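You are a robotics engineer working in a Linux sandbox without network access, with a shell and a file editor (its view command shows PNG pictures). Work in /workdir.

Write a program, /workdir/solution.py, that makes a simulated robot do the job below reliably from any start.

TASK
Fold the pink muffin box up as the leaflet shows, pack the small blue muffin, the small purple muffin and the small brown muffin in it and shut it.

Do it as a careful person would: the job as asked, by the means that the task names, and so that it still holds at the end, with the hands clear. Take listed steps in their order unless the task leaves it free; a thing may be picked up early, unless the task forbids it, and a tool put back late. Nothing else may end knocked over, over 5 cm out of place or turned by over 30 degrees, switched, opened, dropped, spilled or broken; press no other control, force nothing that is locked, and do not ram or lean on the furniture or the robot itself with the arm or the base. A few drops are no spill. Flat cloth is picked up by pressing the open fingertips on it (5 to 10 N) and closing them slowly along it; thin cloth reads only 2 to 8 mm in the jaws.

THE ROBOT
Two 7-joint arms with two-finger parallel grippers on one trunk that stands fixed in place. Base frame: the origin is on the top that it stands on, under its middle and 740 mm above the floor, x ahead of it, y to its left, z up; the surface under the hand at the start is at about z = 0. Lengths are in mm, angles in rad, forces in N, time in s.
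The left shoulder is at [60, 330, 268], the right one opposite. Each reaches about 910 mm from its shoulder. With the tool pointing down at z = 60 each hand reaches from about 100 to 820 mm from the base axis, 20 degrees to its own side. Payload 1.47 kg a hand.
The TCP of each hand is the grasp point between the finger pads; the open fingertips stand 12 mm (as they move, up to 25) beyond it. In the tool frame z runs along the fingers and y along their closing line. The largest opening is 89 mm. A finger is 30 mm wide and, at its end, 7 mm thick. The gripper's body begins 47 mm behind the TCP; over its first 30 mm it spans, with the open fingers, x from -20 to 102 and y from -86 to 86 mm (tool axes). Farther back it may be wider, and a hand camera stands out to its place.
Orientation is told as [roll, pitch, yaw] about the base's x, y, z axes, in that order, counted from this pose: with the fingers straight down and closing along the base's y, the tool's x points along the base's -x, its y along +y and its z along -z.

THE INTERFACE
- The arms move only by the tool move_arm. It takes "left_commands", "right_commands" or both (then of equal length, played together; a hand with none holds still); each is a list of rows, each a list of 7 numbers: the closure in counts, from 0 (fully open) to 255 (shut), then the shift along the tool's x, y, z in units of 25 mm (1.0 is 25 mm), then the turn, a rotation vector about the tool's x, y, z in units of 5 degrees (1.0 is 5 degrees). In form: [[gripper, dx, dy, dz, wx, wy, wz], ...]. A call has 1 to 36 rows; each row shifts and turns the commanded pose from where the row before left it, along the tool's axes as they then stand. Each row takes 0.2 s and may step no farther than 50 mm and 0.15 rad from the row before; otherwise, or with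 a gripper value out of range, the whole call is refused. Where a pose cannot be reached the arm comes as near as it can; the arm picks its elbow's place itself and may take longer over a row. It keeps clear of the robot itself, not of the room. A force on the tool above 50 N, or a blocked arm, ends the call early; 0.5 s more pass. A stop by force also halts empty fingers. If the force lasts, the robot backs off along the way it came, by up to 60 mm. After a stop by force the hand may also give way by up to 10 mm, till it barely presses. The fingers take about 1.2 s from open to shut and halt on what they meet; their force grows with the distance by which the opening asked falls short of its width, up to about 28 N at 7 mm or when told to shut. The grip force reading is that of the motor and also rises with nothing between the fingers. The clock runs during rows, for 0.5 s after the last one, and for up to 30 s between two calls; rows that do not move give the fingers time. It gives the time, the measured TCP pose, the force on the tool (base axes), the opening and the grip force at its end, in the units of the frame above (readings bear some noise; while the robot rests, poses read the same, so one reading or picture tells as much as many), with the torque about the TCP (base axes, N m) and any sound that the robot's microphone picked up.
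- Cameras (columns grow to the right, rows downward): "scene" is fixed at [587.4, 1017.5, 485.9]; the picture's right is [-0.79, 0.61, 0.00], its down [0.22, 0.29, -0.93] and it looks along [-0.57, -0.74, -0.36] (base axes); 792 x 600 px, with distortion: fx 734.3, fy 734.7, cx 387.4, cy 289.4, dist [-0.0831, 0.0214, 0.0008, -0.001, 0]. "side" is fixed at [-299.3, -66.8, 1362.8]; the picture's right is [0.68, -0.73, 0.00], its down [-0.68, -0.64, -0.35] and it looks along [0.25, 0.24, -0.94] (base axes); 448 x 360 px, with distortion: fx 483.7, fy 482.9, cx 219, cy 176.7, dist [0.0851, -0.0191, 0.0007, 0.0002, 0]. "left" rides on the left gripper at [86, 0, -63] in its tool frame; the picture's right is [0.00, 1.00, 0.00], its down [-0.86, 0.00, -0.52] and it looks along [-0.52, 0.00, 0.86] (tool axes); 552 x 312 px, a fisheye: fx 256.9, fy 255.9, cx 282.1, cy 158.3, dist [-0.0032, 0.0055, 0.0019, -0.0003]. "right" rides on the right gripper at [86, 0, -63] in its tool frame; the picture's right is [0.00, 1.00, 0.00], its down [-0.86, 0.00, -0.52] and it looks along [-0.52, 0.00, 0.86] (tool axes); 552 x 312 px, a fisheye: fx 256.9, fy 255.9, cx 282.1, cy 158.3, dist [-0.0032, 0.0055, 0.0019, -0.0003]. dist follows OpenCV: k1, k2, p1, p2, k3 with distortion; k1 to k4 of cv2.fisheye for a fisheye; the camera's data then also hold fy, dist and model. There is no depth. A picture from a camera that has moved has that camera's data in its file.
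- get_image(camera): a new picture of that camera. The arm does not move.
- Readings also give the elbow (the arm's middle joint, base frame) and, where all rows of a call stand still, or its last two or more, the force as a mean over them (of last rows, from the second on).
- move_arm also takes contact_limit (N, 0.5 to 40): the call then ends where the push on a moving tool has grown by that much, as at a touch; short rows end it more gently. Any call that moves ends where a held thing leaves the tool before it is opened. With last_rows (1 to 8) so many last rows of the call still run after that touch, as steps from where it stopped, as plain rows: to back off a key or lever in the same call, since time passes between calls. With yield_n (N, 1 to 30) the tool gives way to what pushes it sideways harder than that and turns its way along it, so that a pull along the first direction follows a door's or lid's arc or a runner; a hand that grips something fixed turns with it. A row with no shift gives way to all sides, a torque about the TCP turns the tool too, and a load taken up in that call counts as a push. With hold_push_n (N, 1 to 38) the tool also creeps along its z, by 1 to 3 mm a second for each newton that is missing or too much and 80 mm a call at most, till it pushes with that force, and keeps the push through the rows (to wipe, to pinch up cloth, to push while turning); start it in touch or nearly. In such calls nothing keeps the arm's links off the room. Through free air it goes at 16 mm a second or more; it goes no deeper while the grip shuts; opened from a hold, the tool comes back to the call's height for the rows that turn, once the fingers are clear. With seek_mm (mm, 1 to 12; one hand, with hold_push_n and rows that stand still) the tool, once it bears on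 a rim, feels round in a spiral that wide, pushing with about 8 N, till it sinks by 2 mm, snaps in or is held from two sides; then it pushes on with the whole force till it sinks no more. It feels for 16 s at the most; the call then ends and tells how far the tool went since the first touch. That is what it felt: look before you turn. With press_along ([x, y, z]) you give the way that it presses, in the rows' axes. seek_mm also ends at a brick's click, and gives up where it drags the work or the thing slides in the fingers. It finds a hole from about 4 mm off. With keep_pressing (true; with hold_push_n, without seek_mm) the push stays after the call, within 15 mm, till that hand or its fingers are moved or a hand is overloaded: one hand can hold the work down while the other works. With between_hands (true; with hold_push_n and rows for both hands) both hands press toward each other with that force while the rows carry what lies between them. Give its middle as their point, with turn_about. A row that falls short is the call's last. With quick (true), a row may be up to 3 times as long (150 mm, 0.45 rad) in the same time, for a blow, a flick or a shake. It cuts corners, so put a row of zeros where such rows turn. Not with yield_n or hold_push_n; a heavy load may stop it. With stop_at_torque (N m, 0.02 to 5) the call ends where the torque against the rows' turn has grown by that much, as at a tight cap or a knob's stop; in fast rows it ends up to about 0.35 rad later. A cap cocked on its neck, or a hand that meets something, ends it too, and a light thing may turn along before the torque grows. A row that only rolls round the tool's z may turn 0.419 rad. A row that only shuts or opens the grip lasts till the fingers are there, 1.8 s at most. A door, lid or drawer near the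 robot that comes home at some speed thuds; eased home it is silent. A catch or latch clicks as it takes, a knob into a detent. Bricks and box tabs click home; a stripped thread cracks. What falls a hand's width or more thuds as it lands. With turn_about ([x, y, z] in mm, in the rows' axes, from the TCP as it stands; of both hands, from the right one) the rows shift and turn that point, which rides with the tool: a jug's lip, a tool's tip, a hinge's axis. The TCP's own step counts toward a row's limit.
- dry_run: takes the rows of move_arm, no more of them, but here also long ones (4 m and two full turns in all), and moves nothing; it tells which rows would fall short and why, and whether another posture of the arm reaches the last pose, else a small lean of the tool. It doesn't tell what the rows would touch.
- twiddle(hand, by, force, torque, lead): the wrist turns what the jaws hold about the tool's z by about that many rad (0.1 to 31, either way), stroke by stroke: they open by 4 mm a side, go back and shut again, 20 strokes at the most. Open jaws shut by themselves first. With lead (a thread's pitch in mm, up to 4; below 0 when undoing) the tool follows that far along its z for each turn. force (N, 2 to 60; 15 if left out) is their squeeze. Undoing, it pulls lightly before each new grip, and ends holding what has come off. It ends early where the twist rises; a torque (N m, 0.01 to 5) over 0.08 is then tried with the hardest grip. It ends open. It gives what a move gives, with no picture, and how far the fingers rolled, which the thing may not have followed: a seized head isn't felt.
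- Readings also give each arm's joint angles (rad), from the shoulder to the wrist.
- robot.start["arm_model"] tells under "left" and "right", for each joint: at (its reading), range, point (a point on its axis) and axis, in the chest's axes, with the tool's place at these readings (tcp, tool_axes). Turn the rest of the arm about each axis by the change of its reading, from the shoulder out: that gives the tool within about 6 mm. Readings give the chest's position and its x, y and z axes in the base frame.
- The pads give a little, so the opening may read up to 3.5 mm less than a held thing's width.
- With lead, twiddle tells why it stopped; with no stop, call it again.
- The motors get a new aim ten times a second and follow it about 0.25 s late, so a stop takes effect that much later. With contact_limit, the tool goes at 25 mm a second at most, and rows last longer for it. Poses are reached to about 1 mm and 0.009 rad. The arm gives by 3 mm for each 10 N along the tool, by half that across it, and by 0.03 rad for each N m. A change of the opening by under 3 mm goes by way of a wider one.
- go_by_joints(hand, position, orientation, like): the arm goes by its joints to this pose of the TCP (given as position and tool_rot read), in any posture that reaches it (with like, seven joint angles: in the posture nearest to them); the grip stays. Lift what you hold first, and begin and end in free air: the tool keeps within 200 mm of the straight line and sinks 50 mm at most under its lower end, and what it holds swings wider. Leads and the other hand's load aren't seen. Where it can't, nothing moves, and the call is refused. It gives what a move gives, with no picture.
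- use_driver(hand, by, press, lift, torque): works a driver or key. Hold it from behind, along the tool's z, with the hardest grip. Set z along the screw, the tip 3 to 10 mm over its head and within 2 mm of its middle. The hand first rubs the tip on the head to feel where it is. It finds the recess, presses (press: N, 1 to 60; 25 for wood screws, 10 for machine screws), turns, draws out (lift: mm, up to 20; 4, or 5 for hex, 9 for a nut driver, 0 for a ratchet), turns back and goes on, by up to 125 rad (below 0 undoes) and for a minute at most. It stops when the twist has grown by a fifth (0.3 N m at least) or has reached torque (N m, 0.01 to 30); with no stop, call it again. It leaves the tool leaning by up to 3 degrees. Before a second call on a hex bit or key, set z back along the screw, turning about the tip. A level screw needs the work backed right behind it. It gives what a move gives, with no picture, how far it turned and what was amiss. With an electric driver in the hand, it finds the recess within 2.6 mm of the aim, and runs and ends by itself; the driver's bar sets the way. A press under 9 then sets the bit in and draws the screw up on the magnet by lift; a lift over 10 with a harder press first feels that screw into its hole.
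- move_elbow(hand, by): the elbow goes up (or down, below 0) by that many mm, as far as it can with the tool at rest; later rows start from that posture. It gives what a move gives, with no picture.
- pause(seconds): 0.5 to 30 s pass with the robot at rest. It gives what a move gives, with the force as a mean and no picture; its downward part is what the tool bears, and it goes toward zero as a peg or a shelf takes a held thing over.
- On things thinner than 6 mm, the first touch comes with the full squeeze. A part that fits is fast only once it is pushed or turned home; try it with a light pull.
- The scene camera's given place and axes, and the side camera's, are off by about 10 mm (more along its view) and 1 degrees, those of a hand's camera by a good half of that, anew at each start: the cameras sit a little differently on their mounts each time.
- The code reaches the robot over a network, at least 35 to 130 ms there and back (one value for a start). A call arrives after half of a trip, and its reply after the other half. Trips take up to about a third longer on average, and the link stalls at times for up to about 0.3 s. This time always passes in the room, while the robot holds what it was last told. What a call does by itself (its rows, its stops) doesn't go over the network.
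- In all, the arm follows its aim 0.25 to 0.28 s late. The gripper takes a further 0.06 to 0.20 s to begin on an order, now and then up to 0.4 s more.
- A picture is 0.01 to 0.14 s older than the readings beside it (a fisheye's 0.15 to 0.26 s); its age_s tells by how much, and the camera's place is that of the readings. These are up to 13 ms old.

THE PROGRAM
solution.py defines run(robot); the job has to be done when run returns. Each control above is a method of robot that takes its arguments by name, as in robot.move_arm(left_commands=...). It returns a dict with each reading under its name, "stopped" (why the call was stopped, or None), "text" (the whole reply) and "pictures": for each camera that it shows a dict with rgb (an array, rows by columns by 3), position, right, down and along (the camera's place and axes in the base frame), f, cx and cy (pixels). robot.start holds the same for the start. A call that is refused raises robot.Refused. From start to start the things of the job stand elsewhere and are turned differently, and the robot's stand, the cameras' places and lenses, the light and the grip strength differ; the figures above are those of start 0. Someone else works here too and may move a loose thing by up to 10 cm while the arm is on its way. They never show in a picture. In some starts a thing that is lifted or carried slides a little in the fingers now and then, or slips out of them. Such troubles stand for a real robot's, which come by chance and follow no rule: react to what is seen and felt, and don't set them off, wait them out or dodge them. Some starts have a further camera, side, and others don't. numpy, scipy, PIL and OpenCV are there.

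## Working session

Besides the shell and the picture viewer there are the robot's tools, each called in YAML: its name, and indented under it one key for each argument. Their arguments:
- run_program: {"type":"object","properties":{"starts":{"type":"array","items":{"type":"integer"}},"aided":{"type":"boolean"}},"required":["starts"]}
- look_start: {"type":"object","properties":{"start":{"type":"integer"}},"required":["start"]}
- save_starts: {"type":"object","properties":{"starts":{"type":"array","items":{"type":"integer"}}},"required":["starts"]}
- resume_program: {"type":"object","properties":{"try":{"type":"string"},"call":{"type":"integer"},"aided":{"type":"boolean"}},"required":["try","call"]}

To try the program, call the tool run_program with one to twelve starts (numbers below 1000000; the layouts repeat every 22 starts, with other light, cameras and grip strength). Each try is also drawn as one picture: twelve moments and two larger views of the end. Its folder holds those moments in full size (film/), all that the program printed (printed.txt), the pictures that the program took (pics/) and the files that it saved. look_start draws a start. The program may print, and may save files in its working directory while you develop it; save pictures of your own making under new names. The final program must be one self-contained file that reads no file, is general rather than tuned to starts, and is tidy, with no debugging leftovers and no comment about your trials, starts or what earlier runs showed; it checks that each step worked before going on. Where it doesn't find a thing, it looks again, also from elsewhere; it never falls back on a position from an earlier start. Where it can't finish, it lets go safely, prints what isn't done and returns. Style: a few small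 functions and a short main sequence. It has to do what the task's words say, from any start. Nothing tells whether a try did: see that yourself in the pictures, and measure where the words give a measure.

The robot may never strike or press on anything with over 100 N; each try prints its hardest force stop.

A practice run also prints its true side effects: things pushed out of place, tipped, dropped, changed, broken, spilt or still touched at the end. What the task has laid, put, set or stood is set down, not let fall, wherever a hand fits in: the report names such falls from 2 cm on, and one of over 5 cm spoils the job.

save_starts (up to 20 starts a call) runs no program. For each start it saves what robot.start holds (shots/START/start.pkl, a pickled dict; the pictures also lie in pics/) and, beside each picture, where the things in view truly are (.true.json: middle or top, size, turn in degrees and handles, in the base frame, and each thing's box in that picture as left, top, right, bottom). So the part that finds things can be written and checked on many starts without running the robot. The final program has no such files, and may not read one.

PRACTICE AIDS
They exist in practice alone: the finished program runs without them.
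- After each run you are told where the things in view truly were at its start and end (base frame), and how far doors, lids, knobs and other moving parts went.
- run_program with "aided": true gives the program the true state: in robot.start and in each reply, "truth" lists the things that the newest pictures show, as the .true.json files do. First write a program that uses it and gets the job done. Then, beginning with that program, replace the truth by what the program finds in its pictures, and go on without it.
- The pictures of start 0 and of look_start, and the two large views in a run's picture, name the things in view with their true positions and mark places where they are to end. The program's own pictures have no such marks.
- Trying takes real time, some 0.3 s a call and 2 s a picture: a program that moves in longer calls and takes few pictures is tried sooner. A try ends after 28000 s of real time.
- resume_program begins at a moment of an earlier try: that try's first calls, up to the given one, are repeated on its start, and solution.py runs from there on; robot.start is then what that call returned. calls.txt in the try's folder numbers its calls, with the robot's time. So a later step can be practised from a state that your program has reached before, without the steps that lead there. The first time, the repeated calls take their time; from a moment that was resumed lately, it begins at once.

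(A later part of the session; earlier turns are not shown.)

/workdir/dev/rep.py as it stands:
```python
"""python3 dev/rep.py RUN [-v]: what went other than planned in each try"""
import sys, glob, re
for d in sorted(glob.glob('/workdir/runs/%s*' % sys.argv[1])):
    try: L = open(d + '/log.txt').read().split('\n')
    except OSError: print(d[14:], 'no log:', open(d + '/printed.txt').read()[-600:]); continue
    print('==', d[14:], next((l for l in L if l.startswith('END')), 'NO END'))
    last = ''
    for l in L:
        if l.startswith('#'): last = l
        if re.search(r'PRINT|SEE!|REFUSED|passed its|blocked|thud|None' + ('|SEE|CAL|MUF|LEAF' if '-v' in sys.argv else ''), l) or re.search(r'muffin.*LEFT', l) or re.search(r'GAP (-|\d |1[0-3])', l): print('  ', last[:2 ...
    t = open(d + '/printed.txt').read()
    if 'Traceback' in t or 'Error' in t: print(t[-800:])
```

```bash
cd /workdir && python3 dev/rep.py 054 -v | cut -c1-170
```

```text
== 054_start0 END 851.9
   #4 survey_muffins pic le   MUF {'blue': array([-1.7,  7.2]), 'purple': array([-1.7,  5.7])}
   #7 survey_muffins pic le   MUF {'blue': array([-2.7,  9. ]), 'brown': array([-0.2,  5.2])}
   #9 find_things pic right   LEAF [414.  115.5 -91.5]
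   #9 find_things pic right   SEE [192.7 152.6  -4.2] err [-1.3 -2.4 -0.2] q1.00 
   #16 see_leaflet pic righ   LEAF [584.  117.2 -90.5]
   #19 see_blank pic right    SEE! [194.6 152.5  -4.4] err [ 0.6 -2.5 -0.4] q1.00 {'near side': '8/-0'}
   #31 see_blank pic right    SEE [315.6  25.4  -6.9] err [-0.4 -3.6 -0.9] q1.00 
   #39 see_blank pic right    SEE [329.5   5.3  -7.6] err [-0.5 -2.7 -0.6] q1.00 
   #50 calibrate_camera pic   SEE! [328.5  14.2  -7.4] err [-1.5  6.2 -0.4] q1.00 {'far side': '-9/0'}
   #50 calibrate_camera pic   CAL [328.8   8.3  -7.3  -1.7  -3.2   2.2  -0.5  -0.6  -0.1] q1.00
   #81 fold pic left |   SEE [327.8   8.7  -7.6] err [-1.2  0.7  0.4] q0.98 
   #90 carry pic left |   SEE [334.2  -9.1  -0. ] err [-1.8  0.9 -0. ] q0.95 
   #130 fold pic left |   SEE [333.1  -8.5   1.4] err [-1.9  0.5  0.4] q0.97 
   #163 fold pic left |   SEE [332.4  -8.9   1.4] err [-1.6  0.1 -0.6] q1.00 
   #221 fold pic left |   SEE [331.2  -7.6   0.6] err [-0.8  1.4  0.6] q1.00 
   #230 carry pic left |   SEE [333.7 227.5  -0. ] err [-1.3  0.5 -0. ] q1.00 
   #261 fold pic left |   SEE [334.4 228.2  -0.6] err [-1.6  0.2  0.4] q0.99 
   #300 fold pic left |   SEE [332.1 228.8   0. ] err [-0.9  0.8  0. ] q0.98 
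   #330 fold pic left |   SEE [330.6 227.5  -0.2] err [-1.4 -1.5 -0.2] q0.99 
   #351 fold pic left |   SEE [331.1 228.5  -0. ] err [-0.9 -0.5 -0. ] q1.00 
   #354 pack_muffins pic le   SEE [330.9 228.3  -0. ] err [-1.1 -0.7 -0. ] q0.99 
   #354 pack_muffins pic le   MUF {'blue': array([-2.5,  1.2]), 'purple': array([-4.8,  1.5]), 'brown': array([ 1.5, -2.5])}
   #357 pick_muffin pic lef   MUF {'blue': array([-1.4,  3.1]), 'purple': array([-1.7,  1.2]), 'brown': array([2.6, 0.9])}
   #359 pick_muffin pic lef   MUF {'blue': array([-2.6,  3.6]), 'purple': array([-2.5,  1.9]), 'brown': array([2.7, 1.8])}
   #372 pack_muffins pic le   SEE [330.9 227.9  -0. ] err [-1.1 -1.1 -0. ] q1.00 
   #372 pack_muffins pic le   MUF {'blue': array([-2. ,  1.2]), 'purple': array([0.3, 0.5]), 'brown': array([ 0.7, -2.6])}
   #375 pick_muffin pic lef   MUF {'blue': array([-0.8,  2.1]), 'purple': array([-0.3, -5.2]), 'brown': array([ 3.6, -0.8])}
   #377 pick_muffin pic lef   MUF {'blue': array([-0.2,  2.7]), 'brown': array([ 3.1, -0.2])}
   #389 pack_muffins pic le   SEE [330.7 228.4   0. ] err [-1.3 -0.6  0. ] q1.00 
   #389 pack_muffins pic le   MUF {'blue': array([1.7, 0.6]), 'purple': array([-0.3,  0.8]), 'brown': array([ 0.7, -2.7])}
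   #392 pick_muffin pic lef   MUF {'brown': array([-1.2,  1.8])}
   #394 pick_muffin pic lef   MUF {'brown': array([-1.7,  3.1])}
   #407 pack_muffins pic le   SEE [331.1 228.4  -0. ] err [-0.9 -0.6 -0. ] q1.00 
   #407 pack_muffins pic le   MUF {'blue': array([1.5, 0.9]), 'purple': array([-0.,  1.]), 'brown': array([2.3, 0.7])}
   #431 fold pic left |   SEE [330.3 225.3   0.1] err [-0.7 -0.7  0.1] q1.00 
   #439 put_leaflet_back pi   SEE [222.4 194.   -2.5] err [-1.6  0.  -0.5] q1.00 
   #442 see_leaflet pic lef   LEAF [588.  123.7 -89. ]
   #448 see_leaflet pic lef   LEAF [422.  115.5 -91.5]
   #448 see_leaflet pic lef PRINT The box is folded, packed and shut.
== 054_start5 END 899.2
   #5 survey_muffins pic le   MUF {'blue': array([ 0.2, 13.1]), 'purple': array([-1.7, 13.1]), 'brown': array([-3.8, 14.7])}
   #8 find_things pic right   LEAF [ 414.  -207.7  -91. ]
   #8 find_things pic right   SEE! [ 135.6 -168.4   -1.4] err [ 2.6 -6.4  0.6] q1.00 
   #17 see_leaflet pic left   LEAF [ 603.  -200.8  -90.5]
   #19 see_blank pic left |   SEE! [ 131.2 -155.    -2.3] err [-1.8  7.  -0.3] q0.97 {'wall top': '-19/-0', 'far front ear': '-18/-0', 'near side': '-9/-0'}
   #34 see_blank pic left |   SEE! [ 247.5 -145.6  -11.7] err [-0.5  3.4 -0.7] q0.91 {'wall top': '-18/0', 'near side': '-9/0'}
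   #48 see_blank pic left |   SEE! [ 317.3 -145.   -15.8] err [-2.7 -1.  -0.8] q0.91 {'flap': '-17/0', 'far wing': '-20/0', 'near side': '-10/0', 'near wing': '-12/0'}
   #55 see_blank pic left |   SEE! [ 328.4 -139.6  -16.4] err [-2.6 -0.6 -0.4] q0.93 {'inner wall': '-10/0', 'flap': '-8/0', 'far wing': '-19/0', 'near side': '-10/0', 'n
   #64 calibrate_camera pic   SEE! [ 330.9 -134.8  -16.6] err [-0.1  4.2 -0.6] q0.93 {'wall top': '-18/0', 'far front ear': '-19/0', 'near side': '-11/0', 'near wing': '-
   #64 calibrate_camera pic   CAL [ 331.5 -139.5  -16.    -2.    -0.8   11.1    0.2   -0.     0.5] q1.00
   #96 fold pic left |   SEE [ 330.6 -137.7  -16.3] err [-0.4 -0.7 -0.3] q0.99 
   #105 carry pic left |   SEE [ 335.  -135.    -0.3] err [ 0.  -1.  -0.3] q0.99 
   #145 fold pic left |   SEE [ 334.5 -134.     1.1] err [ 1.5 -1.   0.1] q1.00 
   #178 fold pic left |   SEE [ 335.9 -133.9    1.9] err [-0.1 -1.9 -0.1] q1.00 
   #233 fold pic left |   SEE [ 332.  -135.9   -0. ] err [-0.  -0.9 -0. ] q1.00 
   #242 carry pic left |   SEE [335.6 -18.9  -0.3] err [ 0.6  0.1 -0.3] q0.99 
   #279 fold pic left |   SEE [338.5 -16.9  -0.9] err [ 2.5 -0.9  0.1] q0.98 
   #288 carry pic left |   SEE [405.1 -21.9  -0.3] err [ 0.1 -0.9 -0.3] q0.99 
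   #297 lift_panel R[ 266.4   GAP 13 [ 409.9 -232.6   84.3    0. ] [ 400.2 -234.6   92.5    0. ] row 20
   #304 lift_panel R[ 266.2   GAP 13 [ 410.9 -233.    84.4    0. ] [ 400.3 -235.7   91.9    0. ] row 20
   #327 fold pic left |   SEE [402.4 -20.2   0.2] err [ 1.4 -2.2 -0.8] q0.98 
   #353 fold pic left |   SEE [399.7 -18.2   0.4] err [-0.3 -1.2  0.4] q0.98 
   #373 fold pic left |   SEE [400.5 -19.8   0.6] err [ 0.5 -1.8 -0.4] q1.00 
   #376 pack_muffins pic le   SEE [400.6 -19.5   0.5] err [ 0.6 -1.5 -0.5] q0.99 
   #376 pack_muffins pic le   MUF {'purple': array([2.2, 0.4]), 'brown': array([ 4.5, -1.2])}
   #379 pick_muffin pic lef   MUF {'blue': array([-0.1, -3.8]), 'purple': array([-1.5, -3.7]), 'brown': array([-3.1, -4.2])}
   #381 pick_muffin pic lef   MUF {'blue': array([ 3.1, -3.3]), 'purple': array([ 1.2, -4.2])}
   #394 pack_muffins pic le   SEE [400.6 -19.5   0.5] err [-0.4 -1.5 -0.5] q0.99 
   #394 pack_muffins pic le   MUF {'blue': array([ 2.2, -2.1]), 'purple': array([1. , 0.5]), 'brown': array([ 4. , -1.4])}
   #396 pick_muffin pic lef   MUF {'purple': array([ 1.6, -1.6]), 'brown': array([-0.2, -1.6])}
   #398 pick_muffin pic lef   MUF {'purple': array([ 2.5, -2.8]), 'brown': array([-0.3, -2.8])}
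   #410 pack_muffins pic le   SEE [400.4 -19.6   0.5] err [-0.6 -1.6 -0.5] q0.99 
   #410 pack_muffins pic le   MUF {'blue': array([ 2.1, -2.3]), 'purple': array([ 3.8, -2.2]), 'brown': array([ 5. , -0.7])}
   #412 pick_muffin pic lef   MUF {'brown': array([ 1.8, -2.5])}
   #414 pick_muffin pic lef   MUF {'brown': array([ 4.1, -2.9])}
   #426 pack_muffins pic le   SEE [400.9 -19.3   0.5] err [-0.1 -1.3 -0.5] q1.00 
   #426 pack_muffins pic le   MUF {'blue': array([ 1.7, -2.3]), 'purple': array([ 4.3, -1.1]), 'brown': array([ 2.5, -0.4])}
   #449 fold pic left |   SEE [400.4 -18.4   0. ] err [-0.6 -0.4  0. ] q1.00 
   #457 put_leaflet_back pi   SEE [224.3 -65.   -2.6] err [ 0.3 -1.  -0.6] q1.00 
   #460 see_leaflet pic rig   LEAF [ 612. -202.  -90.]
   #466 see_leaflet pic rig   LEAF [ 426.  -215.7  -91. ]
   #466 see_leaflet pic rig PRINT The box is folded, packed and shut.
```

View /workdir/runs/054_start5/film.png

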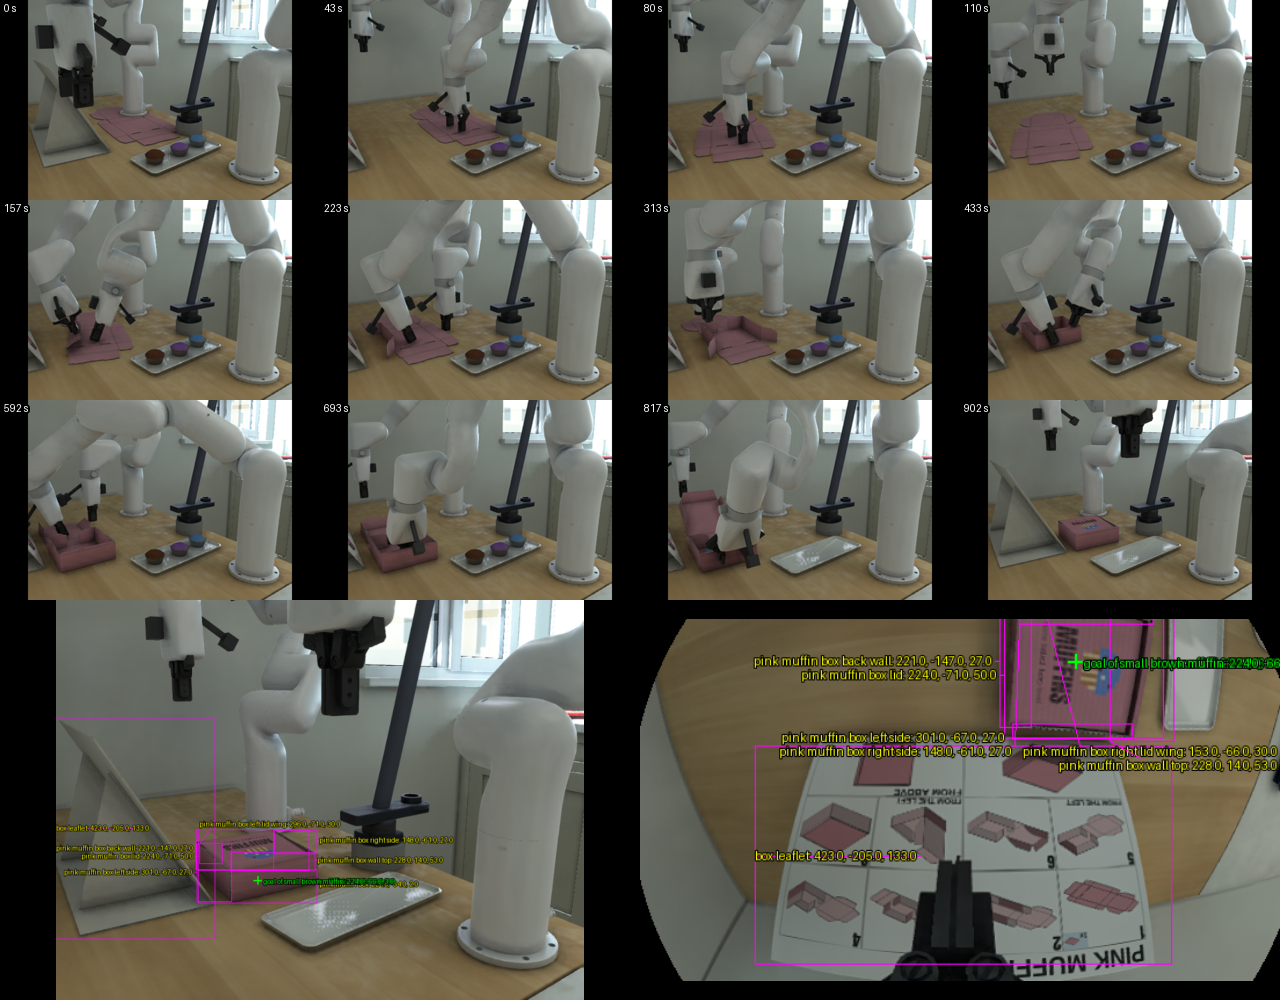

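run_program:
  starts: [23,24,25,26,28,29,30,31,34,35,37,38]
  aided: true

```text
start 23: the program ran to its end; ended at 869 s after 449 calls; force stops 0; side effects: none; picture: runs/055_start23/film.png
truly, at the start (base frame, mm): pink muffin box middle [126.0, 154.0, 2.0], turned 166.0 degrees; small blue muffin middle [213.0, 589.0, 21.0], turned 33.0 degrees; pink muffin box inside top [126.0, 153.0, 3.0], turned 166.0 degrees; small purple muffin middle [268.0, 519.0, 21.0], turned 103.0 degrees; small brown muffin middle [309.0, 441.0, 21.0], turned 173.0 degrees; box leaflet middle [396.0, 110.0, 133.0], turned -89.0 degrees; pink muffin box left side middle [225.0, 130.0, 2.0], turned to -0.0 degrees (shut 90.0, open 0.0); pink muffin box left back ear middle [199.0, 26.0, 2.0], turned to 0.0 degrees (shut 90.0, open 0.0); pink muffin box left front ear middle [251.0, 234.0, 2.0], turned to -0.0 degrees (shut 90.0, open 0.0); pink muffin box left lid wing middle [164.0, -74.0, 2.0], turned to 0.0 degrees (shut 90.0, open 0.0); folded blue t-shirt middle [292.0, 871.0, 31.0], turned -89.0 degrees; pink muffin box back wall middle [100.0, 50.0, 2.0], turned to -0.0 degrees (shut 90.0, open 0.0); folded navy t-shirt middle [295.0, 875.0, 10.0], turned -91.0 degrees; pink muffin box front wall middle [152.0, 259.0, 2.0], turned to -0.0 degrees (shut 90.0, open 0.0); pink muffin box wall top middle [159.0, 287.0, 2.0], turned to -0.0 degrees (shut 90.0, open 0.0); long platter middle [264.0, 517.0, 6.0], turned -147.0 degrees
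truly, at the end (base frame, mm): pink muffin box middle [195.0, 188.0, 2.0], turned 180.0 degrees; pink muffin box inside top [195.0, 186.0, 3.0], turned 180.0 degrees; box leaflet middle [396.0, 109.0, 133.0], turned -88.0 degrees; pink muffin box lid middle [195.0, 181.0, 53.0], turned to 91.8 degrees (shut 90.0, open 0.0); pink muffin box left back ear middle [243.0, 109.0, 27.0], turned to 89.8 degrees (shut 90.0, open 0.0); pink muffin box left lid wing middle [267.0, 184.0, 34.0], turned to 90.8 degrees (shut 90.0, open 0.0); pink muffin box left side middle [272.0, 188.0, 27.0], turned to 90.0 degrees (shut 90.0, open 0.0); pink muffin box back wall middle [195.0, 105.0, 27.0], turned to 87.5 degrees (shut 90.0, open 0.0); pink muffin box wall top middle [196.0, 266.0, 53.0], turned to 86.4 degrees (shut 90.0, open 0.0); pink muffin box right back ear middle [147.0, 109.0, 27.0], turned to 89.5 degrees (shut 90.0, open 0.0); pink muffin box left front ear middle [243.0, 266.0, 27.0], turned to 89.6 degrees (shut 90.0, open 0.0); pink muffin box lid flap middle [196.0, 258.0, 33.0], turned to 87.8 degrees (shut 90.0, open 0.0); pink muffin box right lid wing middle [124.0, 184.0, 34.0], turned to 91.2 degrees (shut 90.0, open 0.0); pink muffin box inner wall middle [196.0, 262.0, 28.0], turned to 92.8 degrees (shut 90.0, open 0.0); pink muffin box front wall middle [196.0, 270.0, 27.0], turned to 89.4 degrees (shut 90.0, open 0.0); pink muffin box right side middle [119.0, 188.0, 27.0], turned to 89.3 degrees (shut 90.0, open 0.0)
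truly, parts that move: pink muffin box left side turns from 90 (shut) to 0 (open) degrees: -0 at the start, -0 to 160.2 on the way, 90 at the end; pink muffin box left back ear turns from 90 (shut) to 0 (open) degrees: 0 at the start, -75.1 to 172 on the way, 89.8 at the end; pink muffin box left front ear turns from 90 (shut) to 0 (open) degrees: -0 at the start, -75.1 to 169.4 on the way, 89.6 at the end; pink muffin box left lid wing turns from 90 (shut) to 0 (open) degrees: 0 at the start, 0 to 171 on the way, 90.8 at the end; pink muffin box back wall turns from 90 (shut) to 0 (open) degrees: -0 at the start, -2.4 to 90.5 on the way, 87.5 at the end; pink muffin box front wall turns from 90 (shut) to 0 (open) degrees: -0 at the start, -0.3 to 90.6 on the way, 89.4 at the end; pink muffin box wall top turns from 90 (shut) to 0 (open) degrees: -0 at the start, -0.3 to 89 on the way, 86.4 at the end; pink muffin box inner wall turns from 90 (shut) to 0 (open) degrees: 0 at the start, -0.3 to 154.5 on the way, 92.8 at the end
The box is folded, packed and shut.

start 24: the program ran to its end; ended at 846 s after 436 calls; force stops 0; side effects: pressed on wallx- with the arm or base; picture: runs/055_start24/film.png
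truly, at the start (base frame, mm): pink muffin box middle [125.0, 153.0, 2.0], turned 168.0 degrees; small blue muffin middle [122.0, 599.0, 21.0], turned 52.0 degrees; pink muffin box inside top [125.0, 151.0, 3.0], turned 168.0 degrees; small purple muffin middle [196.0, 550.0, 21.0], turned 122.0 degrees; small brown muffin middle [260.0, 489.0, 21.0], turned -168.0 degrees; box leaflet middle [403.0, 149.0, 133.0], turned -101.0 degrees; pink muffin box left side middle [225.0, 131.0, 2.0], turned to -0.0 degrees (shut 90.0, open 0.0); folded blue t-shirt middle [292.0, 871.0, 31.0], turned -89.0 degrees; long platter middle [194.0, 547.0, 6.0], turned -128.0 degrees; pink muffin box left back ear middle [202.0, 27.0, 2.0], turned to 0.0 degrees (shut 90.0, open 0.0); pink muffin box left front ear middle [248.0, 236.0, 2.0], turned to -0.0 degrees (shut 90.0, open 0.0); folded navy t-shirt middle [295.0, 875.0, 10.0], turned -91.0 degrees; pink muffin box left lid wing middle [169.0, -74.0, 2.0], turned to 0.0 degrees (shut 90.0, open 0.0)
truly, at the end (base frame, mm): pink muffin box middle [330.0, 231.0, 2.0], turned -179.0 degrees; small blue muffin middle [330.0, 199.0, 20.0], turned -115.0 degrees; pink muffin box inside top [330.0, 230.0, 3.0], turned -179.0 degrees; small purple muffin middle [296.0, 253.0, 20.0], turned 64.0 degrees; small brown muffin middle [360.0, 253.0, 20.0], turned 153.0 degrees; pink muffin box wall top middle [329.0, 310.0, 53.0], turned to 85.1 degrees (shut 90.0, open 0.0); pink muffin box front wall middle [329.0, 313.0, 27.0], turned to 89.5 degrees (shut 90.0, open 0.0); pink muffin box inner wall middle [329.0, 306.0, 28.0], turned to 94.0 degrees (shut 90.0, open 0.0); pink muffin box lid flap middle [329.0, 302.0, 29.0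], turned to 87.0 degrees (shut 90.0, open 0.0); pink muffin box right front ear middle [281.0, 309.0, 27.0], turned to 89.6 degrees (shut 90.0, open 0.0); pink muffin box left front ear middle [376.0, 310.0, 27.0], turned to 89.6 degrees (shut 90.0, open 0.0); pink muffin box lid middle [330.0, 225.0, 51.0], turned to 92.8 degrees (shut 90.0, open 0.0); pink muffin box right lid wing middle [258.0, 227.0, 32.0], turned to 91.3 degrees (shut 90.0, open 0.0); pink muffin box left lid wing middle [401.0, 229.0, 32.0], turned to 91.4 degrees (shut 90.0, open 0.0); pink muffin box right side middle [253.0, 231.0, 27.0], turned to 89.4 degrees (shut 90.0, open 0.0); pink muffin box left side middle [406.0, 232.0, 27.0], turned to 89.7 degrees (shut 90.0, open 0.0)
truly, parts that move: pink muffin box left side turns from 90 (shut) to 0 (open) degrees: -0 at the start, -0 to 159.6 on the way, 89.7 at the end; pink muffin box left back ear turns from 90 (shut) to 0 (open) degrees: 0 at the start, -72.9 to 171.2 on the way, 90.1 at the end; pink muffin box left front ear turns from 90 (shut) to 0 (open) degrees: -0 at the start, -72.9 to 171.7 on the way, 89.6 at the end; pink muffin box left lid wing turns from 90 (shut) to 0 (open) degrees: 0 at the start, 0 to 171.1 on the way, 91.4 at the end; pink muffin box inner wall turns from 90 (shut) to 0 (open) degrees: 0 at the start, -0.6 to 154.7 on the way, 94 at the end; pink muffin box wall top turns from 90 (shut) to 0 (open) degrees: -0 at the start, -0.3 to 87.8 on the way, 85.1 at the end; pink muffin box front wall turns from 90 (shut) to 0 (open) degrees: -0 at the start, -0.3 to 90.5 on the way, 89.5 at the end; pink muffin box back wall turns from 90 (shut) to 0 (open) degrees: -0 at the start, -1.6 to 90.6 on the way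, 87.9 at the end
Stopped: the right hand was stopped in row 7 (right hand): the arm was blocked (forearm on something outside); the commanded pose is now the measured one. Not done: shut lid, put leaflet back

start 25: the program ran to its end; ended at 552 s after 295 calls; force stops 1, the hardest at 50 N; side effects: none; picture: runs/055_start25/film.png
truly, at the start (base frame, mm): pink muffin box middle [74.0, -149.0, 2.0], turned 174.0 degrees; small blue muffin middle [98.0, 196.0, 21.0], turned 83.0 degrees; pink muffin box inside top [74.0, -151.0, 3.0], turned 174.0 degrees; small purple muffin middle [187.0, 193.0, 21.0], turned 153.0 degrees; small brown muffin middle [273.0, 174.0, 21.0], turned -137.0 degrees; box leaflet middle [336.0, -176.0, 133.0], turned -89.0 degrees; long platter middle [186.0, 189.0, 6.0], turned -97.0 degrees; pink muffin box left front ear middle [187.0, -53.0, 2.0], turned to -0.0 degrees (shut 90.0, open 0.0); pink muffin box left side middle [176.0, -160.0, 2.0], turned to -0.0 degrees (shut 90.0, open 0.0); pink muffin box left back ear middle [165.0, -266.0, 2.0], turned to 0.0 degrees (shut 90.0, open 0.0)
truly, at the end (base frame, mm): pink muffin box middle [333.0, -124.0, 2.0], turned 180.0 degrees; small blue muffin middle [98.0, 196.0, 21.0], turned 83.0 degrees; pink muffin box inside top [333.0, -126.0, 3.0], turned 180.0 degrees; small purple muffin middle [187.0, 193.0, 21.0], turned 153.0 degrees; small brown muffin middle [273.0, 174.0, 21.0], turned -137.0 degrees; pink muffin box left lid wing middle [424.0, -337.0, 2.0], turned to 0.2 degrees (shut 90.0, open 0.0); pink muffin box lid flap middle [332.0, -431.0, 2.0], turned to 0.1 degrees (shut 90.0, open 0.0); pink muffin box lid middle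 [332.0, -334.0, 2.0], turned to 0.0 degrees (shut 90.0, open 0.0); pink muffin box left side middle [411.0, -125.0, 27.0], turned to 86.0 degrees (shut 90.0, open 0.0); pink muffin box inner wall middle [333.0, -39.0, 54.0], turned to 36.8 degrees (shut 90.0, open 0.0); pink muffin box left front ear middle [382.0, -46.0, 29.0], turned to 88.6 degrees (shut 90.0, open 0.0); pink muffin box left back ear middle [382.0, -203.0, 29.0], turned to 90.2 degrees (shut 90.0, open 0.0); pink muffin box wall top middle [333.0, -13.0, 44.0], turned to 74.6 degrees (shut 90.0, open 0.0); box leaflet middle [604.0, -174.0, 133.0], turned -90.0 degrees; pink muffin box front wall middle [333.0, -27.0, 22.0], turned to 51.3 degrees (shut 90.0, open 0.0); pink muffin box right lid wing middle [240.0, -337.0, 2.0], turned to 0.1 degrees (shut 90.0, open 0.0)
truly, parts that move: pink muffin box left front ear turns from 90 (shut) to 0 (open) degrees: -0 at the start, -74.5 to 169.9 on the way, 88.6 at the end; pink muffin box left side turns from 90 (shut) to 0 (open) degrees: -0 at the start, -0 to 160 on the way, 86 at the end; pink muffin box left back ear turns from 90 (shut) to 0 (open) degrees: 0 at the start, -74.5 to 170.1 on the way, 90.2 at the end; pink muffin box front wall turns from 90 (shut) to 0 (open) degrees: -0 at the start, -0.1 to 88.8 on the way, 51.3 at the end; pink muffin box wall top turns from 90 (shut) to 0 (open) degrees: -0 at the start, -0.3 to 147.5 on the way, 74.6 at the end; pink muffin box inner wall turns from 90 (shut) to 0 (open) degrees: 0 at the start, 0 to 67 on the way, 36.8 at the end; pink muffin box back wall turns from 90 (shut) to 0 (open) degrees: -0 at the start, -0.2 to 3.5 on the way, -0 at the end; pink muffin box left lid wing turns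 from 90 (shut) to 0 (open) degrees: 0 at the start, 0 to 0.2 on the way, 0.2 at the end
Again: the left hand was stopped in row 1 (right hand): the force on the tool passed its limit at 50 N (the readings are from after the stop); the commanded pose is now the measured one
Again: the inner wall did not go down
Again: the inner wall did not go down
Again: the inner wall did not go down
Stopped: these creases do not stay folded: front wall, wall top, inner wall, far side, near side. Not done: fold front, fold lid flaps, raise back wall, pack muffins, shut lid, put leaflet back

start 26: the program ran to its end; ended at 913 s after 479 calls; force stops 0; side effects: none; picture: runs/055_start26/film.png
truly, at the start (base frame, mm): pink muffin box middle [162.0, 118.0, 2.0], turned -168.0 degrees; small blue muffin middle [235.0, 593.0, 21.0], turned -51.0 degrees; pink muffin box inside top [163.0, 116.0, 3.0], turned -168.0 degrees; small purple muffin middle [172.0, 531.0, 21.0], turned 19.0 degrees; small brown muffin middle [98.0, 481.0, 21.0], turned 89.0 degrees; box leaflet middle [425.0, 66.0, 133.0], turned -89.0 degrees; long platter middle [169.0, 534.0, 6.0], turned 129.0 degrees; folded blue t-shirt middle [292.0, 871.0, 31.0], turned -89.0 degrees; pink muffin box left lid wing middle [297.0, -71.0, 2.0], turned to 0.0 degrees (shut 90.0, open 0.0); pink muffin box left back ear middle [285.0, 35.0, 2.0], turned to 0.0 degrees (shut 90.0, open 0.0); folded navy t-shirt middle [295.0, 875.0, 10.0], turned -91.0 degrees; pink muffin box left side middle [262.0, 139.0, 2.0], turned to -0.0 degrees (shut 90.0, open 0.0); pink muffin box lid middle [207.0, -87.0, 2.0], turned to 0.0 degrees (shut 90.0, open 0.0); pink muffin box back wall middle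 [185.0, 13.0, 2.0], turned to -0.0 degrees (shut 90.0, open 0.0); pink muffin box lid flap middle [227.0, -182.0, 2.0], turned to 0.0 degrees (shut 90.0, open 0.0)
truly, at the end (base frame, mm): pink muffin box middle [243.0, 206.0, 2.0], turned 180.0 degrees; pink muffin box inside top [243.0, 204.0, 3.0], turned 180.0 degrees; box leaflet middle [436.0, 71.0, 133.0], turned -90.0 degrees; pink muffin box left back ear middle [291.0, 128.0, 27.0], turned to 91.1 degrees (shut 90.0, open 0.0); pink muffin box back wall middle [243.0, 123.0, 27.0], turned to 88.1 degrees (shut 90.0, open 0.0); pink muffin box lid middle [243.0, 199.0, 50.0], turned to 93.7 degrees (shut 90.0, open 0.0); pink muffin box right back ear middle [195.0, 129.0, 27.0], turned to 93.8 degrees (shut 90.0, open 0.0); pink muffin box left lid wing middle [315.0, 201.0, 30.0], turned to 91.2 degrees (shut 90.0, open 0.0); pink muffin box left side middle [319.0, 206.0, 27.0], turned to 90.1 degrees (shut 90.0, open 0.0); pink muffin box right lid wing middle [171.0, 202.0, 30.0], turned to 90.5 degrees (shut 90.0, open 0.0); pink muffin box right side middle [166.0, 206.0, 27.0], turned to 89.7 degrees (shut 90.0, open 0.0); pink muffin box wall top middle [243.0, 284.0, 53.0], turned to 88.4 degrees (shut 90.0, open 0.0); pink muffin box lid flap middle [243.0, 276.0, 27.0], turned to 86.1 degrees (shut 90.0, open 0.0); pink muffin box left front ear middle [290.0, 284.0, 27.0], turned to 89.6 degrees (shut 90.0, open 0.0); pink muffin box inner wall middle [243.0, 280.0, 28.0], turned to 90.8 degrees (shut 90.0, open 0.0); pink muffin box front wall middle [243.0, 287.0, 27.0], turned to 89.4 degrees (shut 90.0, open 0.0)
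truly, parts that move: pink muffin box left lid wing turns from 90 (shut) to 0 (open) degrees: 0 at the start, 0 to 172 on the way, 91.2 at the end; pink muffin box left back ear turns from 90 (shut) to 0 (open) degrees: 0 at the start, -76.3 to 170.1 on the way, 91.1 at the end; pink muffin box left side turns from 90 (shut) to 0 (open) degrees: -0 at the start, -0 to 160.5 on the way, 90.1 at the end; pink muffin box lid turns from 90 (shut) to 0 (open) degrees: 0 at the start, -0.7 to 93.7 on the way, 93.7 at the end; pink muffin box back wall turns from 90 (shut) to 0 (open) degrees: -0 at the start, -2.2 to 90.5 on the way, 88.1 at the end; pink muffin box lid flap turns from 90 (shut) to 0 (open) degrees: 0 at the start, 0 to 131 on the way, 86.1 at the end; pink muffin box inner wall turns from 90 (shut) to 0 (open) degrees: 0 at the start, -0.4 to 151.9 on the way, 90.8 at the end; pink muffin box left front ear turns from 90 (shut) to 0 (open) degrees: -0 at the start, -76.4 to 169.3 on the way, 89.6 at the end
Again: a finger came down on something beside the brown muffin
The box is folded, packed and shut.

start 28: the program ran to its end; ended at 822 s after 454 calls; force stops 0; side effects: none; picture: runs/055_start28/film.png
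truly, at the start (base frame, mm): pink muffin box middle [152.0, 137.0, 2.0], turned -164.0 degrees; small blue muffin middle [105.0, 538.0, 21.0], turned 73.0 degrees; pink muffin box inside top [152.0, 136.0, 3.0], turned -164.0 degrees; small purple muffin middle [191.0, 520.0, 21.0], turned 143.0 degrees; small brown muffin middle [273.0, 487.0, 21.0], turned -147.0 degrees; box leaflet middle [423.0, 119.0, 133.0], turned -77.0 degrees; pink muffin box left back ear middle [279.0, 62.0, 2.0], turned to 0.0 degrees (shut 90.0, open 0.0); pink muffin box left lid wing middle [297.0, -42.0, 2.0], turned to 0.0 degrees (shut 90.0, open 0.0); pink muffin box left side middle [250.0, 165.0, 2.0], turned to -0.0 degrees (shut 90.0, open 0.0); folded blue t-shirt middle [292.0, 871.0, 31.0], turned -89.0 degrees; long platter middle [190.0, 516.0, 6.0], turned -107.0 degrees; pink muffin box back wall middle [181.0, 34.0, 2.0], turned to -0.0 degrees (shut 90.0, open 0.0); pink muffin box lid middle [208.0, -64.0, 2.0], turned to 0.0 degrees (shut 90.0, open 0.0); folded navy t-shirt middle [295.0, 875.0, 10.0], turned -91.0 degrees; pink muffin box lid flap middle [235.0, -158.0, 2.0], turned to 0.0 degrees (shut 90.0, open 0.0); pink muffin box left front ear middle [221.0, 268.0, 2.0], turned to -0.0 degrees (shut 90.0, open 0.0)
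truly, at the end (base frame, mm): pink muffin box middle [330.0, 228.0, 2.0], turned -179.0 degrees; small blue muffin middle [364.0, 252.0, 20.0], turned -4.0 degrees; pink muffin box inside top [330.0, 226.0, 3.0], turned -179.0 degrees; small purple muffin middle [360.0, 251.0, 53.0], turned 89.0 degrees; small brown muffin middle [282.0, 200.0, 20.0], turned 178.0 degrees; pink muffin box lid flap middle [333.0, -20.0, 135.0], turned to 66.6 degrees (shut 90.0, open 0.0); pink muffin box left lid wing middle [404.0, 49.0, 91.0], turned to 90.9 degrees (shut 90.0, open 0.0); pink muffin box lid middle [332.0, 40.0, 72.0], turned to -0.2 degrees (shut 90.0, open 0.0); pink muffin box right lid wing middle [260.0, 48.0, 91.0], turned to 88.7 degrees (shut 90.0, open 0.0); long platter middle [190.0, 516.0, 6.0], turned -107.0 degrees; folded blue t-shirt middle [292.0, 871.0, 31.0], turned -89.0 degrees; box leaflet middle [604.0, 102.0, 133.0], turned -90.0 degrees; folded navy t-shirt middle [295.0, 875.0, 10.0], turned -91.0 degrees; pink muffin box back wall middle [331.0, 125.0, 16.0], turned to 33.9 degrees (shut 90.0, open 0.0); pink muffin box wall top middle [329.0, 307.0, 53.0], turned to 86.9 degrees (shut 90.0, open 0.0); pink muffin box left back ear middle [379.0, 150.0, 27.0], turned to 90.0 degrees (shut 90.0, open 0.0)
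truly, parts that move: pink muffin box left back ear turns from 90 (shut) to 0 (open) degrees: 0 at the start, -75 to 169.1 on the way, 90 at the end; pink muffin box left lid wing turns from 90 (shut) to 0 (open) degrees: 0 at the start, 0 to 172 on the way, 90.9 at the end; pink muffin box left side turns from 90 (shut) to 0 (open) degrees: -0 at the start, -0 to 160.1 on the way, 89.8 at the end; pink muffin box back wall turns from 90 (shut) to 0 (open) degrees: -0 at the start, -1.9 to 34.3 on the way, 33.9 at the end; pink muffin box lid turns from 90 (shut) to 0 (open) degrees: 0 at the start, -0.6 to 10 on the way, -0.2 at the end; pink muffin box lid flap turns from 90 (shut) to 0 (open) degrees: 0 at the start, 0 to 129.7 on the way, 66.6 at the end; pink muffin box left front ear turns from 90 (shut) to 0 (open) degrees: -0 at the start, -75 to 171 on the way, 89.6 at the end; pink muffin box inner wall turns from 90 (shut) to 0 (open) degrees: 0 at the start, -0.1 to 154.4 on the way, 92.3 at the end
Again: the blue muffin is not where it was
Stopped: not all muffins are to be seen. Not done: pack muffins, shut lid, put leaflet back

start 29: the program ran to its end; ended at 582 s after 302 calls; force stops 0; side effects: none; picture: runs/055_start29/film.png
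truly, at the start (base frame, mm): pink muffin box middle [161.0, -194.0, 2.0], turned 180.0 degrees; small blue muffin middle [365.0, 224.0, 21.0], turned -65.0 degrees; pink muffin box inside top [161.0, -195.0, 3.0], turned 180.0 degrees; small purple muffin middle [289.0, 179.0, 21.0], turned 5.0 degrees; small brown muffin middle [205.0, 150.0, 21.0], turned 75.0 degrees; box leaflet middle [403.0, -168.0, 133.0], turned -93.0 degrees; long platter middle [287.0, 183.0, 6.0], turned 115.0 degrees; pink muffin box left side middle [263.0, -194.0, 2.0], turned to -0.0 degrees (shut 90.0, open 0.0); pink muffin box left front ear middle [263.0, -86.0, 2.0], turned to -0.0 degrees (shut 90.0, open 0.0); pink muffin box left back ear middle [263.0, -300.0, 2.0], turned to 0.0 degrees (shut 90.0, open 0.0); folded blue t-shirt middle [292.0, 571.0, 31.0], turned -89.0 degrees; pink muffin box front wall middle [161.0, -86.0, 2.0], turned to -0.0 degrees (shut 90.0, open 0.0)
truly, at the end (base frame, mm): pink muffin box middle [333.0, -119.0, 2.0], turned -180.0 degrees; small blue muffin middle [365.0, 224.0, 21.0], turned -65.0 degrees; pink muffin box inside top [333.0, -121.0, 3.0], turned -180.0 degrees; small purple muffin middle [289.0, 179.0, 21.0], turned 5.0 degrees; small brown muffin middle [205.0, 150.0, 21.0], turned 75.0 degrees; pink muffin box lid flap middle [333.0, -426.0, 2.0], turned to 0.0 degrees (shut 90.0, open 0.0); pink muffin box left lid wing middle [425.0, -332.0, 2.0], turned to 0.2 degrees (shut 90.0, open 0.0); pink muffin box lid middle [333.0, -329.0, 2.0], turned to -0.1 degrees (shut 90.0, open 0.0); pink muffin box left side middle [411.0, -119.0, 27.0], turned to 86.2 degrees (shut 90.0, open 0.0); pink muffin box inner wall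 middle [332.0, -35.0, 54.0], turned to 37.0 degrees (shut 90.0, open 0.0); pink muffin box left back ear middle [382.0, -197.0, 29.0], turned to 90.0 degrees (shut 90.0, open 0.0); pink muffin box left front ear middle [381.0, -40.0, 29.0], turned to 88.4 degrees (shut 90.0, open 0.0); box leaflet middle [603.0, -163.0, 133.0], turned -90.0 degrees; pink muffin box wall top middle [332.0, -8.0, 44.0], turned to 75.4 degrees (shut 90.0, open 0.0); pink muffin box front wall middle [332.0, -22.0, 22.0], turned to 51.7 degrees (shut 90.0, open 0.0); pink muffin box right lid wing middle [241.0, -332.0, 2.0], turned to 0.1 degrees (shut 90.0, open 0.0)
truly, parts that move: pink muffin box left side turns from 90 (shut) to 0 (open) degrees: -0 at the start, -0 to 159.2 on the way, 86.2 at the end; pink muffin box left front ear turns from 90 (shut) to 0 (open) degrees: -0 at the start, -71.8 to 170 on the way, 88.4 at the end; pink muffin box left back ear turns from 90 (shut) to 0 (open) degrees: 0 at the start, -71.8 to 170 on the way, 90 at the end; pink muffin box front wall turns from 90 (shut) to 0 (open) degrees: -0 at the start, -0.1 to 90.5 on the way, 51.7 at the end; pink muffin box wall top turns from 90 (shut) to 0 (open) degrees: -0 at the start, -0.3 to 148.5 on the way, 75.4 at the end; pink muffin box inner wall turns from 90 (shut) to 0 (open) degrees: 0 at the start, 0 to 67.3 on the way, 37 at the end; pink muffin box back wall turns from 90 (shut) to 0 (open) degrees: -0 at the start, -0.4 to 3.1 on the way, 0.1 at the end; pink muffin box right side turns from 90 (shut) to 0 (open) degrees: -0 at the start, -0 to 160.5 on the way, 85.7 at the end
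Again: the inner wall did not go down
Again: the inner wall did not go down
Again: the inner wall did not go down
Again: the inner wall did not go down
Stopped: these creases do not stay folded: front wall, wall top, inner wall, far side, near side. Not done: fold front, fold lid flaps, raise back wall, pack muffins, shut lid, put leaflet back

start 30: the program ran to its end; ended at 1016 s after 539 calls; force stops 0; side effects: none; picture: runs/055_start30/film.png
truly, at the start (base frame, mm): pink muffin box middle [130.0, -174.0, 2.0], turned -179.0 degrees; small blue muffin middle [192.0, 174.0, 21.0], turned 109.0 degrees; pink muffin box inside top [130.0, -176.0, 3.0], turned -179.0 degrees; small purple muffin middle [273.0, 210.0, 21.0], turned 179.0 degrees; small brown muffin middle [359.0, 231.0, 21.0], turned -111.0 degrees; box leaflet middle [419.0, -168.0, 133.0], turned -85.0 degrees; pink muffin box left front ear middle [230.0, -65.0, 2.0], turned to -0.0 degrees (shut 90.0, open 0.0); pink muffin box left side middle [232.0, -173.0, 2.0], turned to -0.0 degrees (shut 90.0, open 0.0); long platter middle [274.0, 206.0, 6.0], turned -71.0 degrees; pink muffin box front wall middle [128.0, -67.0, 2.0], turned to -0.0 degrees (shut 90.0, open 0.0); pink muffin box wall top middle [127.0, -38.0, 2.0], turned to -0.0 degrees (shut 90.0, open 0.0); pink muffin box inner wall middle [127.0, -10.0, 2.0], turned to 0.0 degrees (shut 90.0, open 0.0); pink muffin box left back ear middle [233.0, -280.0, 2.0], turned to 0.0 degrees (shut 90.0, open 0.0); pink muffin box back wall middle [131.0, -282.0, 2.0], turned to -0.0 degrees (shut 90.0, open 0.0)
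truly, at the end (base frame, mm): pink muffin box middle [220.0, -39.0, 2.0], turned 179.0 degrees; small blue muffin middle [247.0, -19.0, 20.0], turned 128.0 degrees; pink muffin box inside top [220.0, -41.0, 3.0], turned 179.0 degrees; small purple muffin middle [184.0, -15.0, 20.0], turned -162.0 degrees; small brown muffin middle [219.0, -70.0, 20.0], turned 176.0 degrees; box leaflet middle [425.0, -170.0, 133.0], turned -86.0 degrees; pink muffin box left back ear middle [267.0, -118.0, 27.0], turned to 89.5 degrees (shut 90.0, open 0.0); pink muffin box lid middle [220.0, -46.0, 51.0], turned to 93.6 degrees (shut 90.0, open 0.0); pink muffin box back wall middle [219.0, -122.0, 27.0], turned to 87.6 degrees (shut 90.0, open 0.0); pink muffin box left lid wing middle [292.0, -45.0, 31.0], turned to 91.1 degrees (shut 90.0, open 0.0); pink muffin box left side middle [297.0, -40.0, 27.0], turned to 89.7 degrees (shut 90.0, open 0.0); pink muffin box right back ear middle [171.0, -117.0, 27.0], turned to 89.6 degrees (shut 90.0, open 0.0); pink muffin box wall top middle [221.0, 39.0, 53.0], turned to 86.9 degrees (shut 90.0, open 0.0); long platter middle [274.0, 206.0, 6.0], turned -71.0 degrees; pink muffin box right lid wing middle [147.0, -42.0, 31.0], turned to 87.9 degrees (shut 90.0, open 0.0); pink muffin box right side middle [143.0, -38.0, 27.0], turned to 89.5 degrees (shut 90.0, open 0.0)
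truly, parts that move: pink muffin box left front ear turns from 90 (shut) to 0 (open) degrees: -0 at the start, -74.1 to 171.3 on the way, 89.6 at the end; pink muffin box left side turns from 90 (shut) to 0 (open) degrees: -0 at the start, -0 to 159.8 on the way, 89.7 at the end; pink muffin box front wall turns from 90 (shut) to 0 (open) degrees: -0 at the start, -0.1 to 90.6 on the way, 89.4 at the end; pink muffin box wall top turns from 90 (shut) to 0 (open) degrees: -0 at the start, -0.3 to 89.9 on the way, 86.9 at the end; pink muffin box inner wall turns from 90 (shut) to 0 (open) degrees: 0 at the start, 0 to 147.4 on the way, 92.3 at the end; pink muffin box left back ear turns from 90 (shut) to 0 (open) degrees: 0 at the start, -74.1 to 170 on the way, 89.5 at the end; pink muffin box back wall turns from 90 (shut) to 0 (open) degrees: -0 at the start, -1.9 to 90.5 on the way, 87.6 at the end; pink muffin box right front ear turns from 90 (shut) to 0 (open) degrees: -0 at the start, -75.4 to 170.1 on the way, 89.6 at the end
The box is folded, packed and shut.

start 31: the program ran to its end; ended at 60 s after 43 calls; force stops 0; side effects: none; picture: runs/055_start31/film.png
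truly, at the start (base frame, mm): pink muffin box middle [138.0, 141.0, 2.0], turned 174.0 degrees; small blue muffin middle [52.0, 567.0, 21.0], turned 79.0 degrees; pink muffin box inside top [138.0, 139.0, 3.0], turned 174.0 degrees; small purple muffin middle [139.0, 557.0, 21.0], turned 149.0 degrees; small brown muffin middle [224.0, 533.0, 21.0], turned -141.0 degrees; box leaflet middle [416.0, 230.0, 133.0], turned -96.0 degrees; pink muffin box left side middle [240.0, 130.0, 2.0], turned to -0.0 degrees (shut 90.0, open 0.0); pink muffin box left back ear middle [228.0, 24.0, 2.0], turned to 0.0 degrees (shut 90.0, open 0.0); pink muffin box left front ear middle [251.0, 237.0, 2.0], turned to -0.0 degrees (shut 90.0, open 0.0); pink muffin box left lid wing middle [206.0, -80.0, 2.0], turned to 0.0 degrees (shut 90.0, open 0.0); pink muffin box back wall middle [126.0, 34.0, 2.0], turned to -0.0 degrees (shut 90.0, open 0.0); long platter middle [139.0, 553.0, 6.0], turned -101.0 degrees; pink muffin box front wall middle [149.0, 248.0, 2.0], turned to -0.0 degrees (shut 90.0, open 0.0); folded blue t-shirt middle [292.0, 871.0, 31.0], turned -89.0 degrees; pink muffin box lid middle [115.0, -67.0, 2.0], turned to 0.0 degrees (shut 90.0, open 0.0); pink muffin box wall top middle [153.0, 276.0, 2.0], turned to -0.0 degrees (shut 90.0, open 0.0)
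truly, at the end (base frame, mm): pink muffin box middle [138.0, 141.0, 2.0], turned 174.0 degrees; small blue muffin middle [52.0, 567.0, 21.0], turned 79.0 degrees; pink muffin box inside top [138.0, 139.0, 3.0], turned 174.0 degrees; small purple muffin middle [139.0, 557.0, 21.0], turned 149.0 degrees; small brown muffin middle [224.0, 533.0, 21.0], turned -141.0 degrees; box leaflet middle [416.0, 230.0, 133.0], turned -96.0 degrees; pink muffin box left side middle [240.0, 130.0, 2.0], turned to -0.0 degrees (shut 90.0, open 0.0); pink muffin box left front ear middle [251.0, 237.0, 2.0], turned to -0.0 degrees (shut 90.0, open 0.0); pink muffin box left back ear middle [228.0, 24.0, 2.0], turned to 0.0 degrees (shut 90.0, open 0.0); long platter middle [139.0, 553.0, 6.0], turned -101.0 degrees; pink muffin box front wall middle [149.0, 248.0, 2.0], turned to -0.0 degrees (shut 90.0, open 0.0); pink muffin box wall top middle [153.0, 276.0, 2.0], turned to -0.0 degrees (shut 90.0, open 0.0); folded blue t-shirt middle [292.0, 871.0, 31.0], turned -89.0 degrees; pink muffin box inner wall middle [156.0, 305.0, 2.0], turned to 0.0 degrees (shut 90.0, open 0.0); pink muffin box back wall middle [126.0, 34.0, 2.0], turned to -0.0 degrees (shut 90.0, open 0.0); folded navy t-shirt middle [295.0, 875.0, 10.0], turned -91.0 degrees
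truly, parts that move: pink muffin box left side turns from 90 (shut) to 0 (open) degrees: -0 at the start, -0 to -0 on the way, -0 at the end; pink muffin box left back ear turns from 90 (shut) to 0 (open) degrees: 0 at the start, 0 to 0 on the way, 0 at the end; pink muffin box left front ear turns from 90 (shut) to 0 (open) degrees: -0 at the start, -0 to -0 on the way, -0 at the end; pink muffin box left lid wing turns from 90 (shut) to 0 (open) degrees: 0 at the start, 0 to 0 on the way, 0 at the end; pink muffin box back wall turns from 90 (shut) to 0 (open) degrees: -0 at the start, -0 to -0 on the way, -0 at the end; pink muffin box front wall turns from 90 (shut) to 0 (open) degrees: -0 at the start, -0 to -0 on the way, -0 at the end; pink muffin box lid turns from 90 (shut) to 0 (open) degrees: 0 at the start, 0 to 0 on the way, 0 at the end; pink muffin box wall top turns from 90 (shut) to 0 (open) degrees: -0 at the start, -0 to -0 on the way, -0 at the end
Again: the right hand cannot reach its place
Again: the right hand cannot reach its place
Again: the right hand cannot reach its place
Stopped: the leaflet does not make room. Not done: make room, calibrate camera, fold sides, fold ears, fold front, fold lid flaps, raise back wall, pack muffins, shut lid, put leaflet back

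start 34: the program ran to its end; ended at 928 s after 472 calls; force stops 0; side effects: none; picture: runs/055_start34/film.png
truly, at the start (base frame, mm): pink muffin box middle [170.0, -159.0, 2.0], turned 169.0 degrees; small blue muffin middle [365.0, 186.0, 21.0], turned -72.0 degrees; pink muffin box inside top [170.0, -161.0, 3.0], turned 169.0 degrees; small purple muffin middle [284.0, 152.0, 21.0], turned -2.0 degrees; small brown muffin middle [197.0, 133.0, 21.0], turned 68.0 degrees; box leaflet middle [418.0, -223.0, 133.0], turned -100.0 degrees; pink muffin box left side middle [270.0, -179.0, 2.0], turned to -0.0 degrees (shut 90.0, open 0.0); pink muffin box left front ear middle [291.0, -74.0, 2.0], turned to -0.0 degrees (shut 90.0, open 0.0); long platter middle [282.0, 156.0, 6.0], turned 108.0 degrees; pink muffin box left back ear middle [249.0, -284.0, 2.0], turned to 0.0 degrees (shut 90.0, open 0.0); pink muffin box front wall middle [191.0, -54.0, 2.0], turned to -0.0 degrees (shut 90.0, open 0.0); pink muffin box left lid wing middle [218.0, -386.0, 2.0], turned to 0.0 degrees (shut 90.0, open 0.0); pink muffin box back wall middle [149.0, -265.0, 2.0], turned to -0.0 degrees (shut 90.0, open 0.0); pink muffin box wall top middle [197.0, -26.0, 2.0], turned to -0.0 degrees (shut 90.0, open 0.0); pink muffin box inner wall middle [202.0, 2.0, 2.0], turned to 0.0 degrees (shut 90.0, open 0.0); pink muffin box lid middle [129.0, -365.0, 2.0], turned to 0.0 degrees (shut 90.0, open 0.0)
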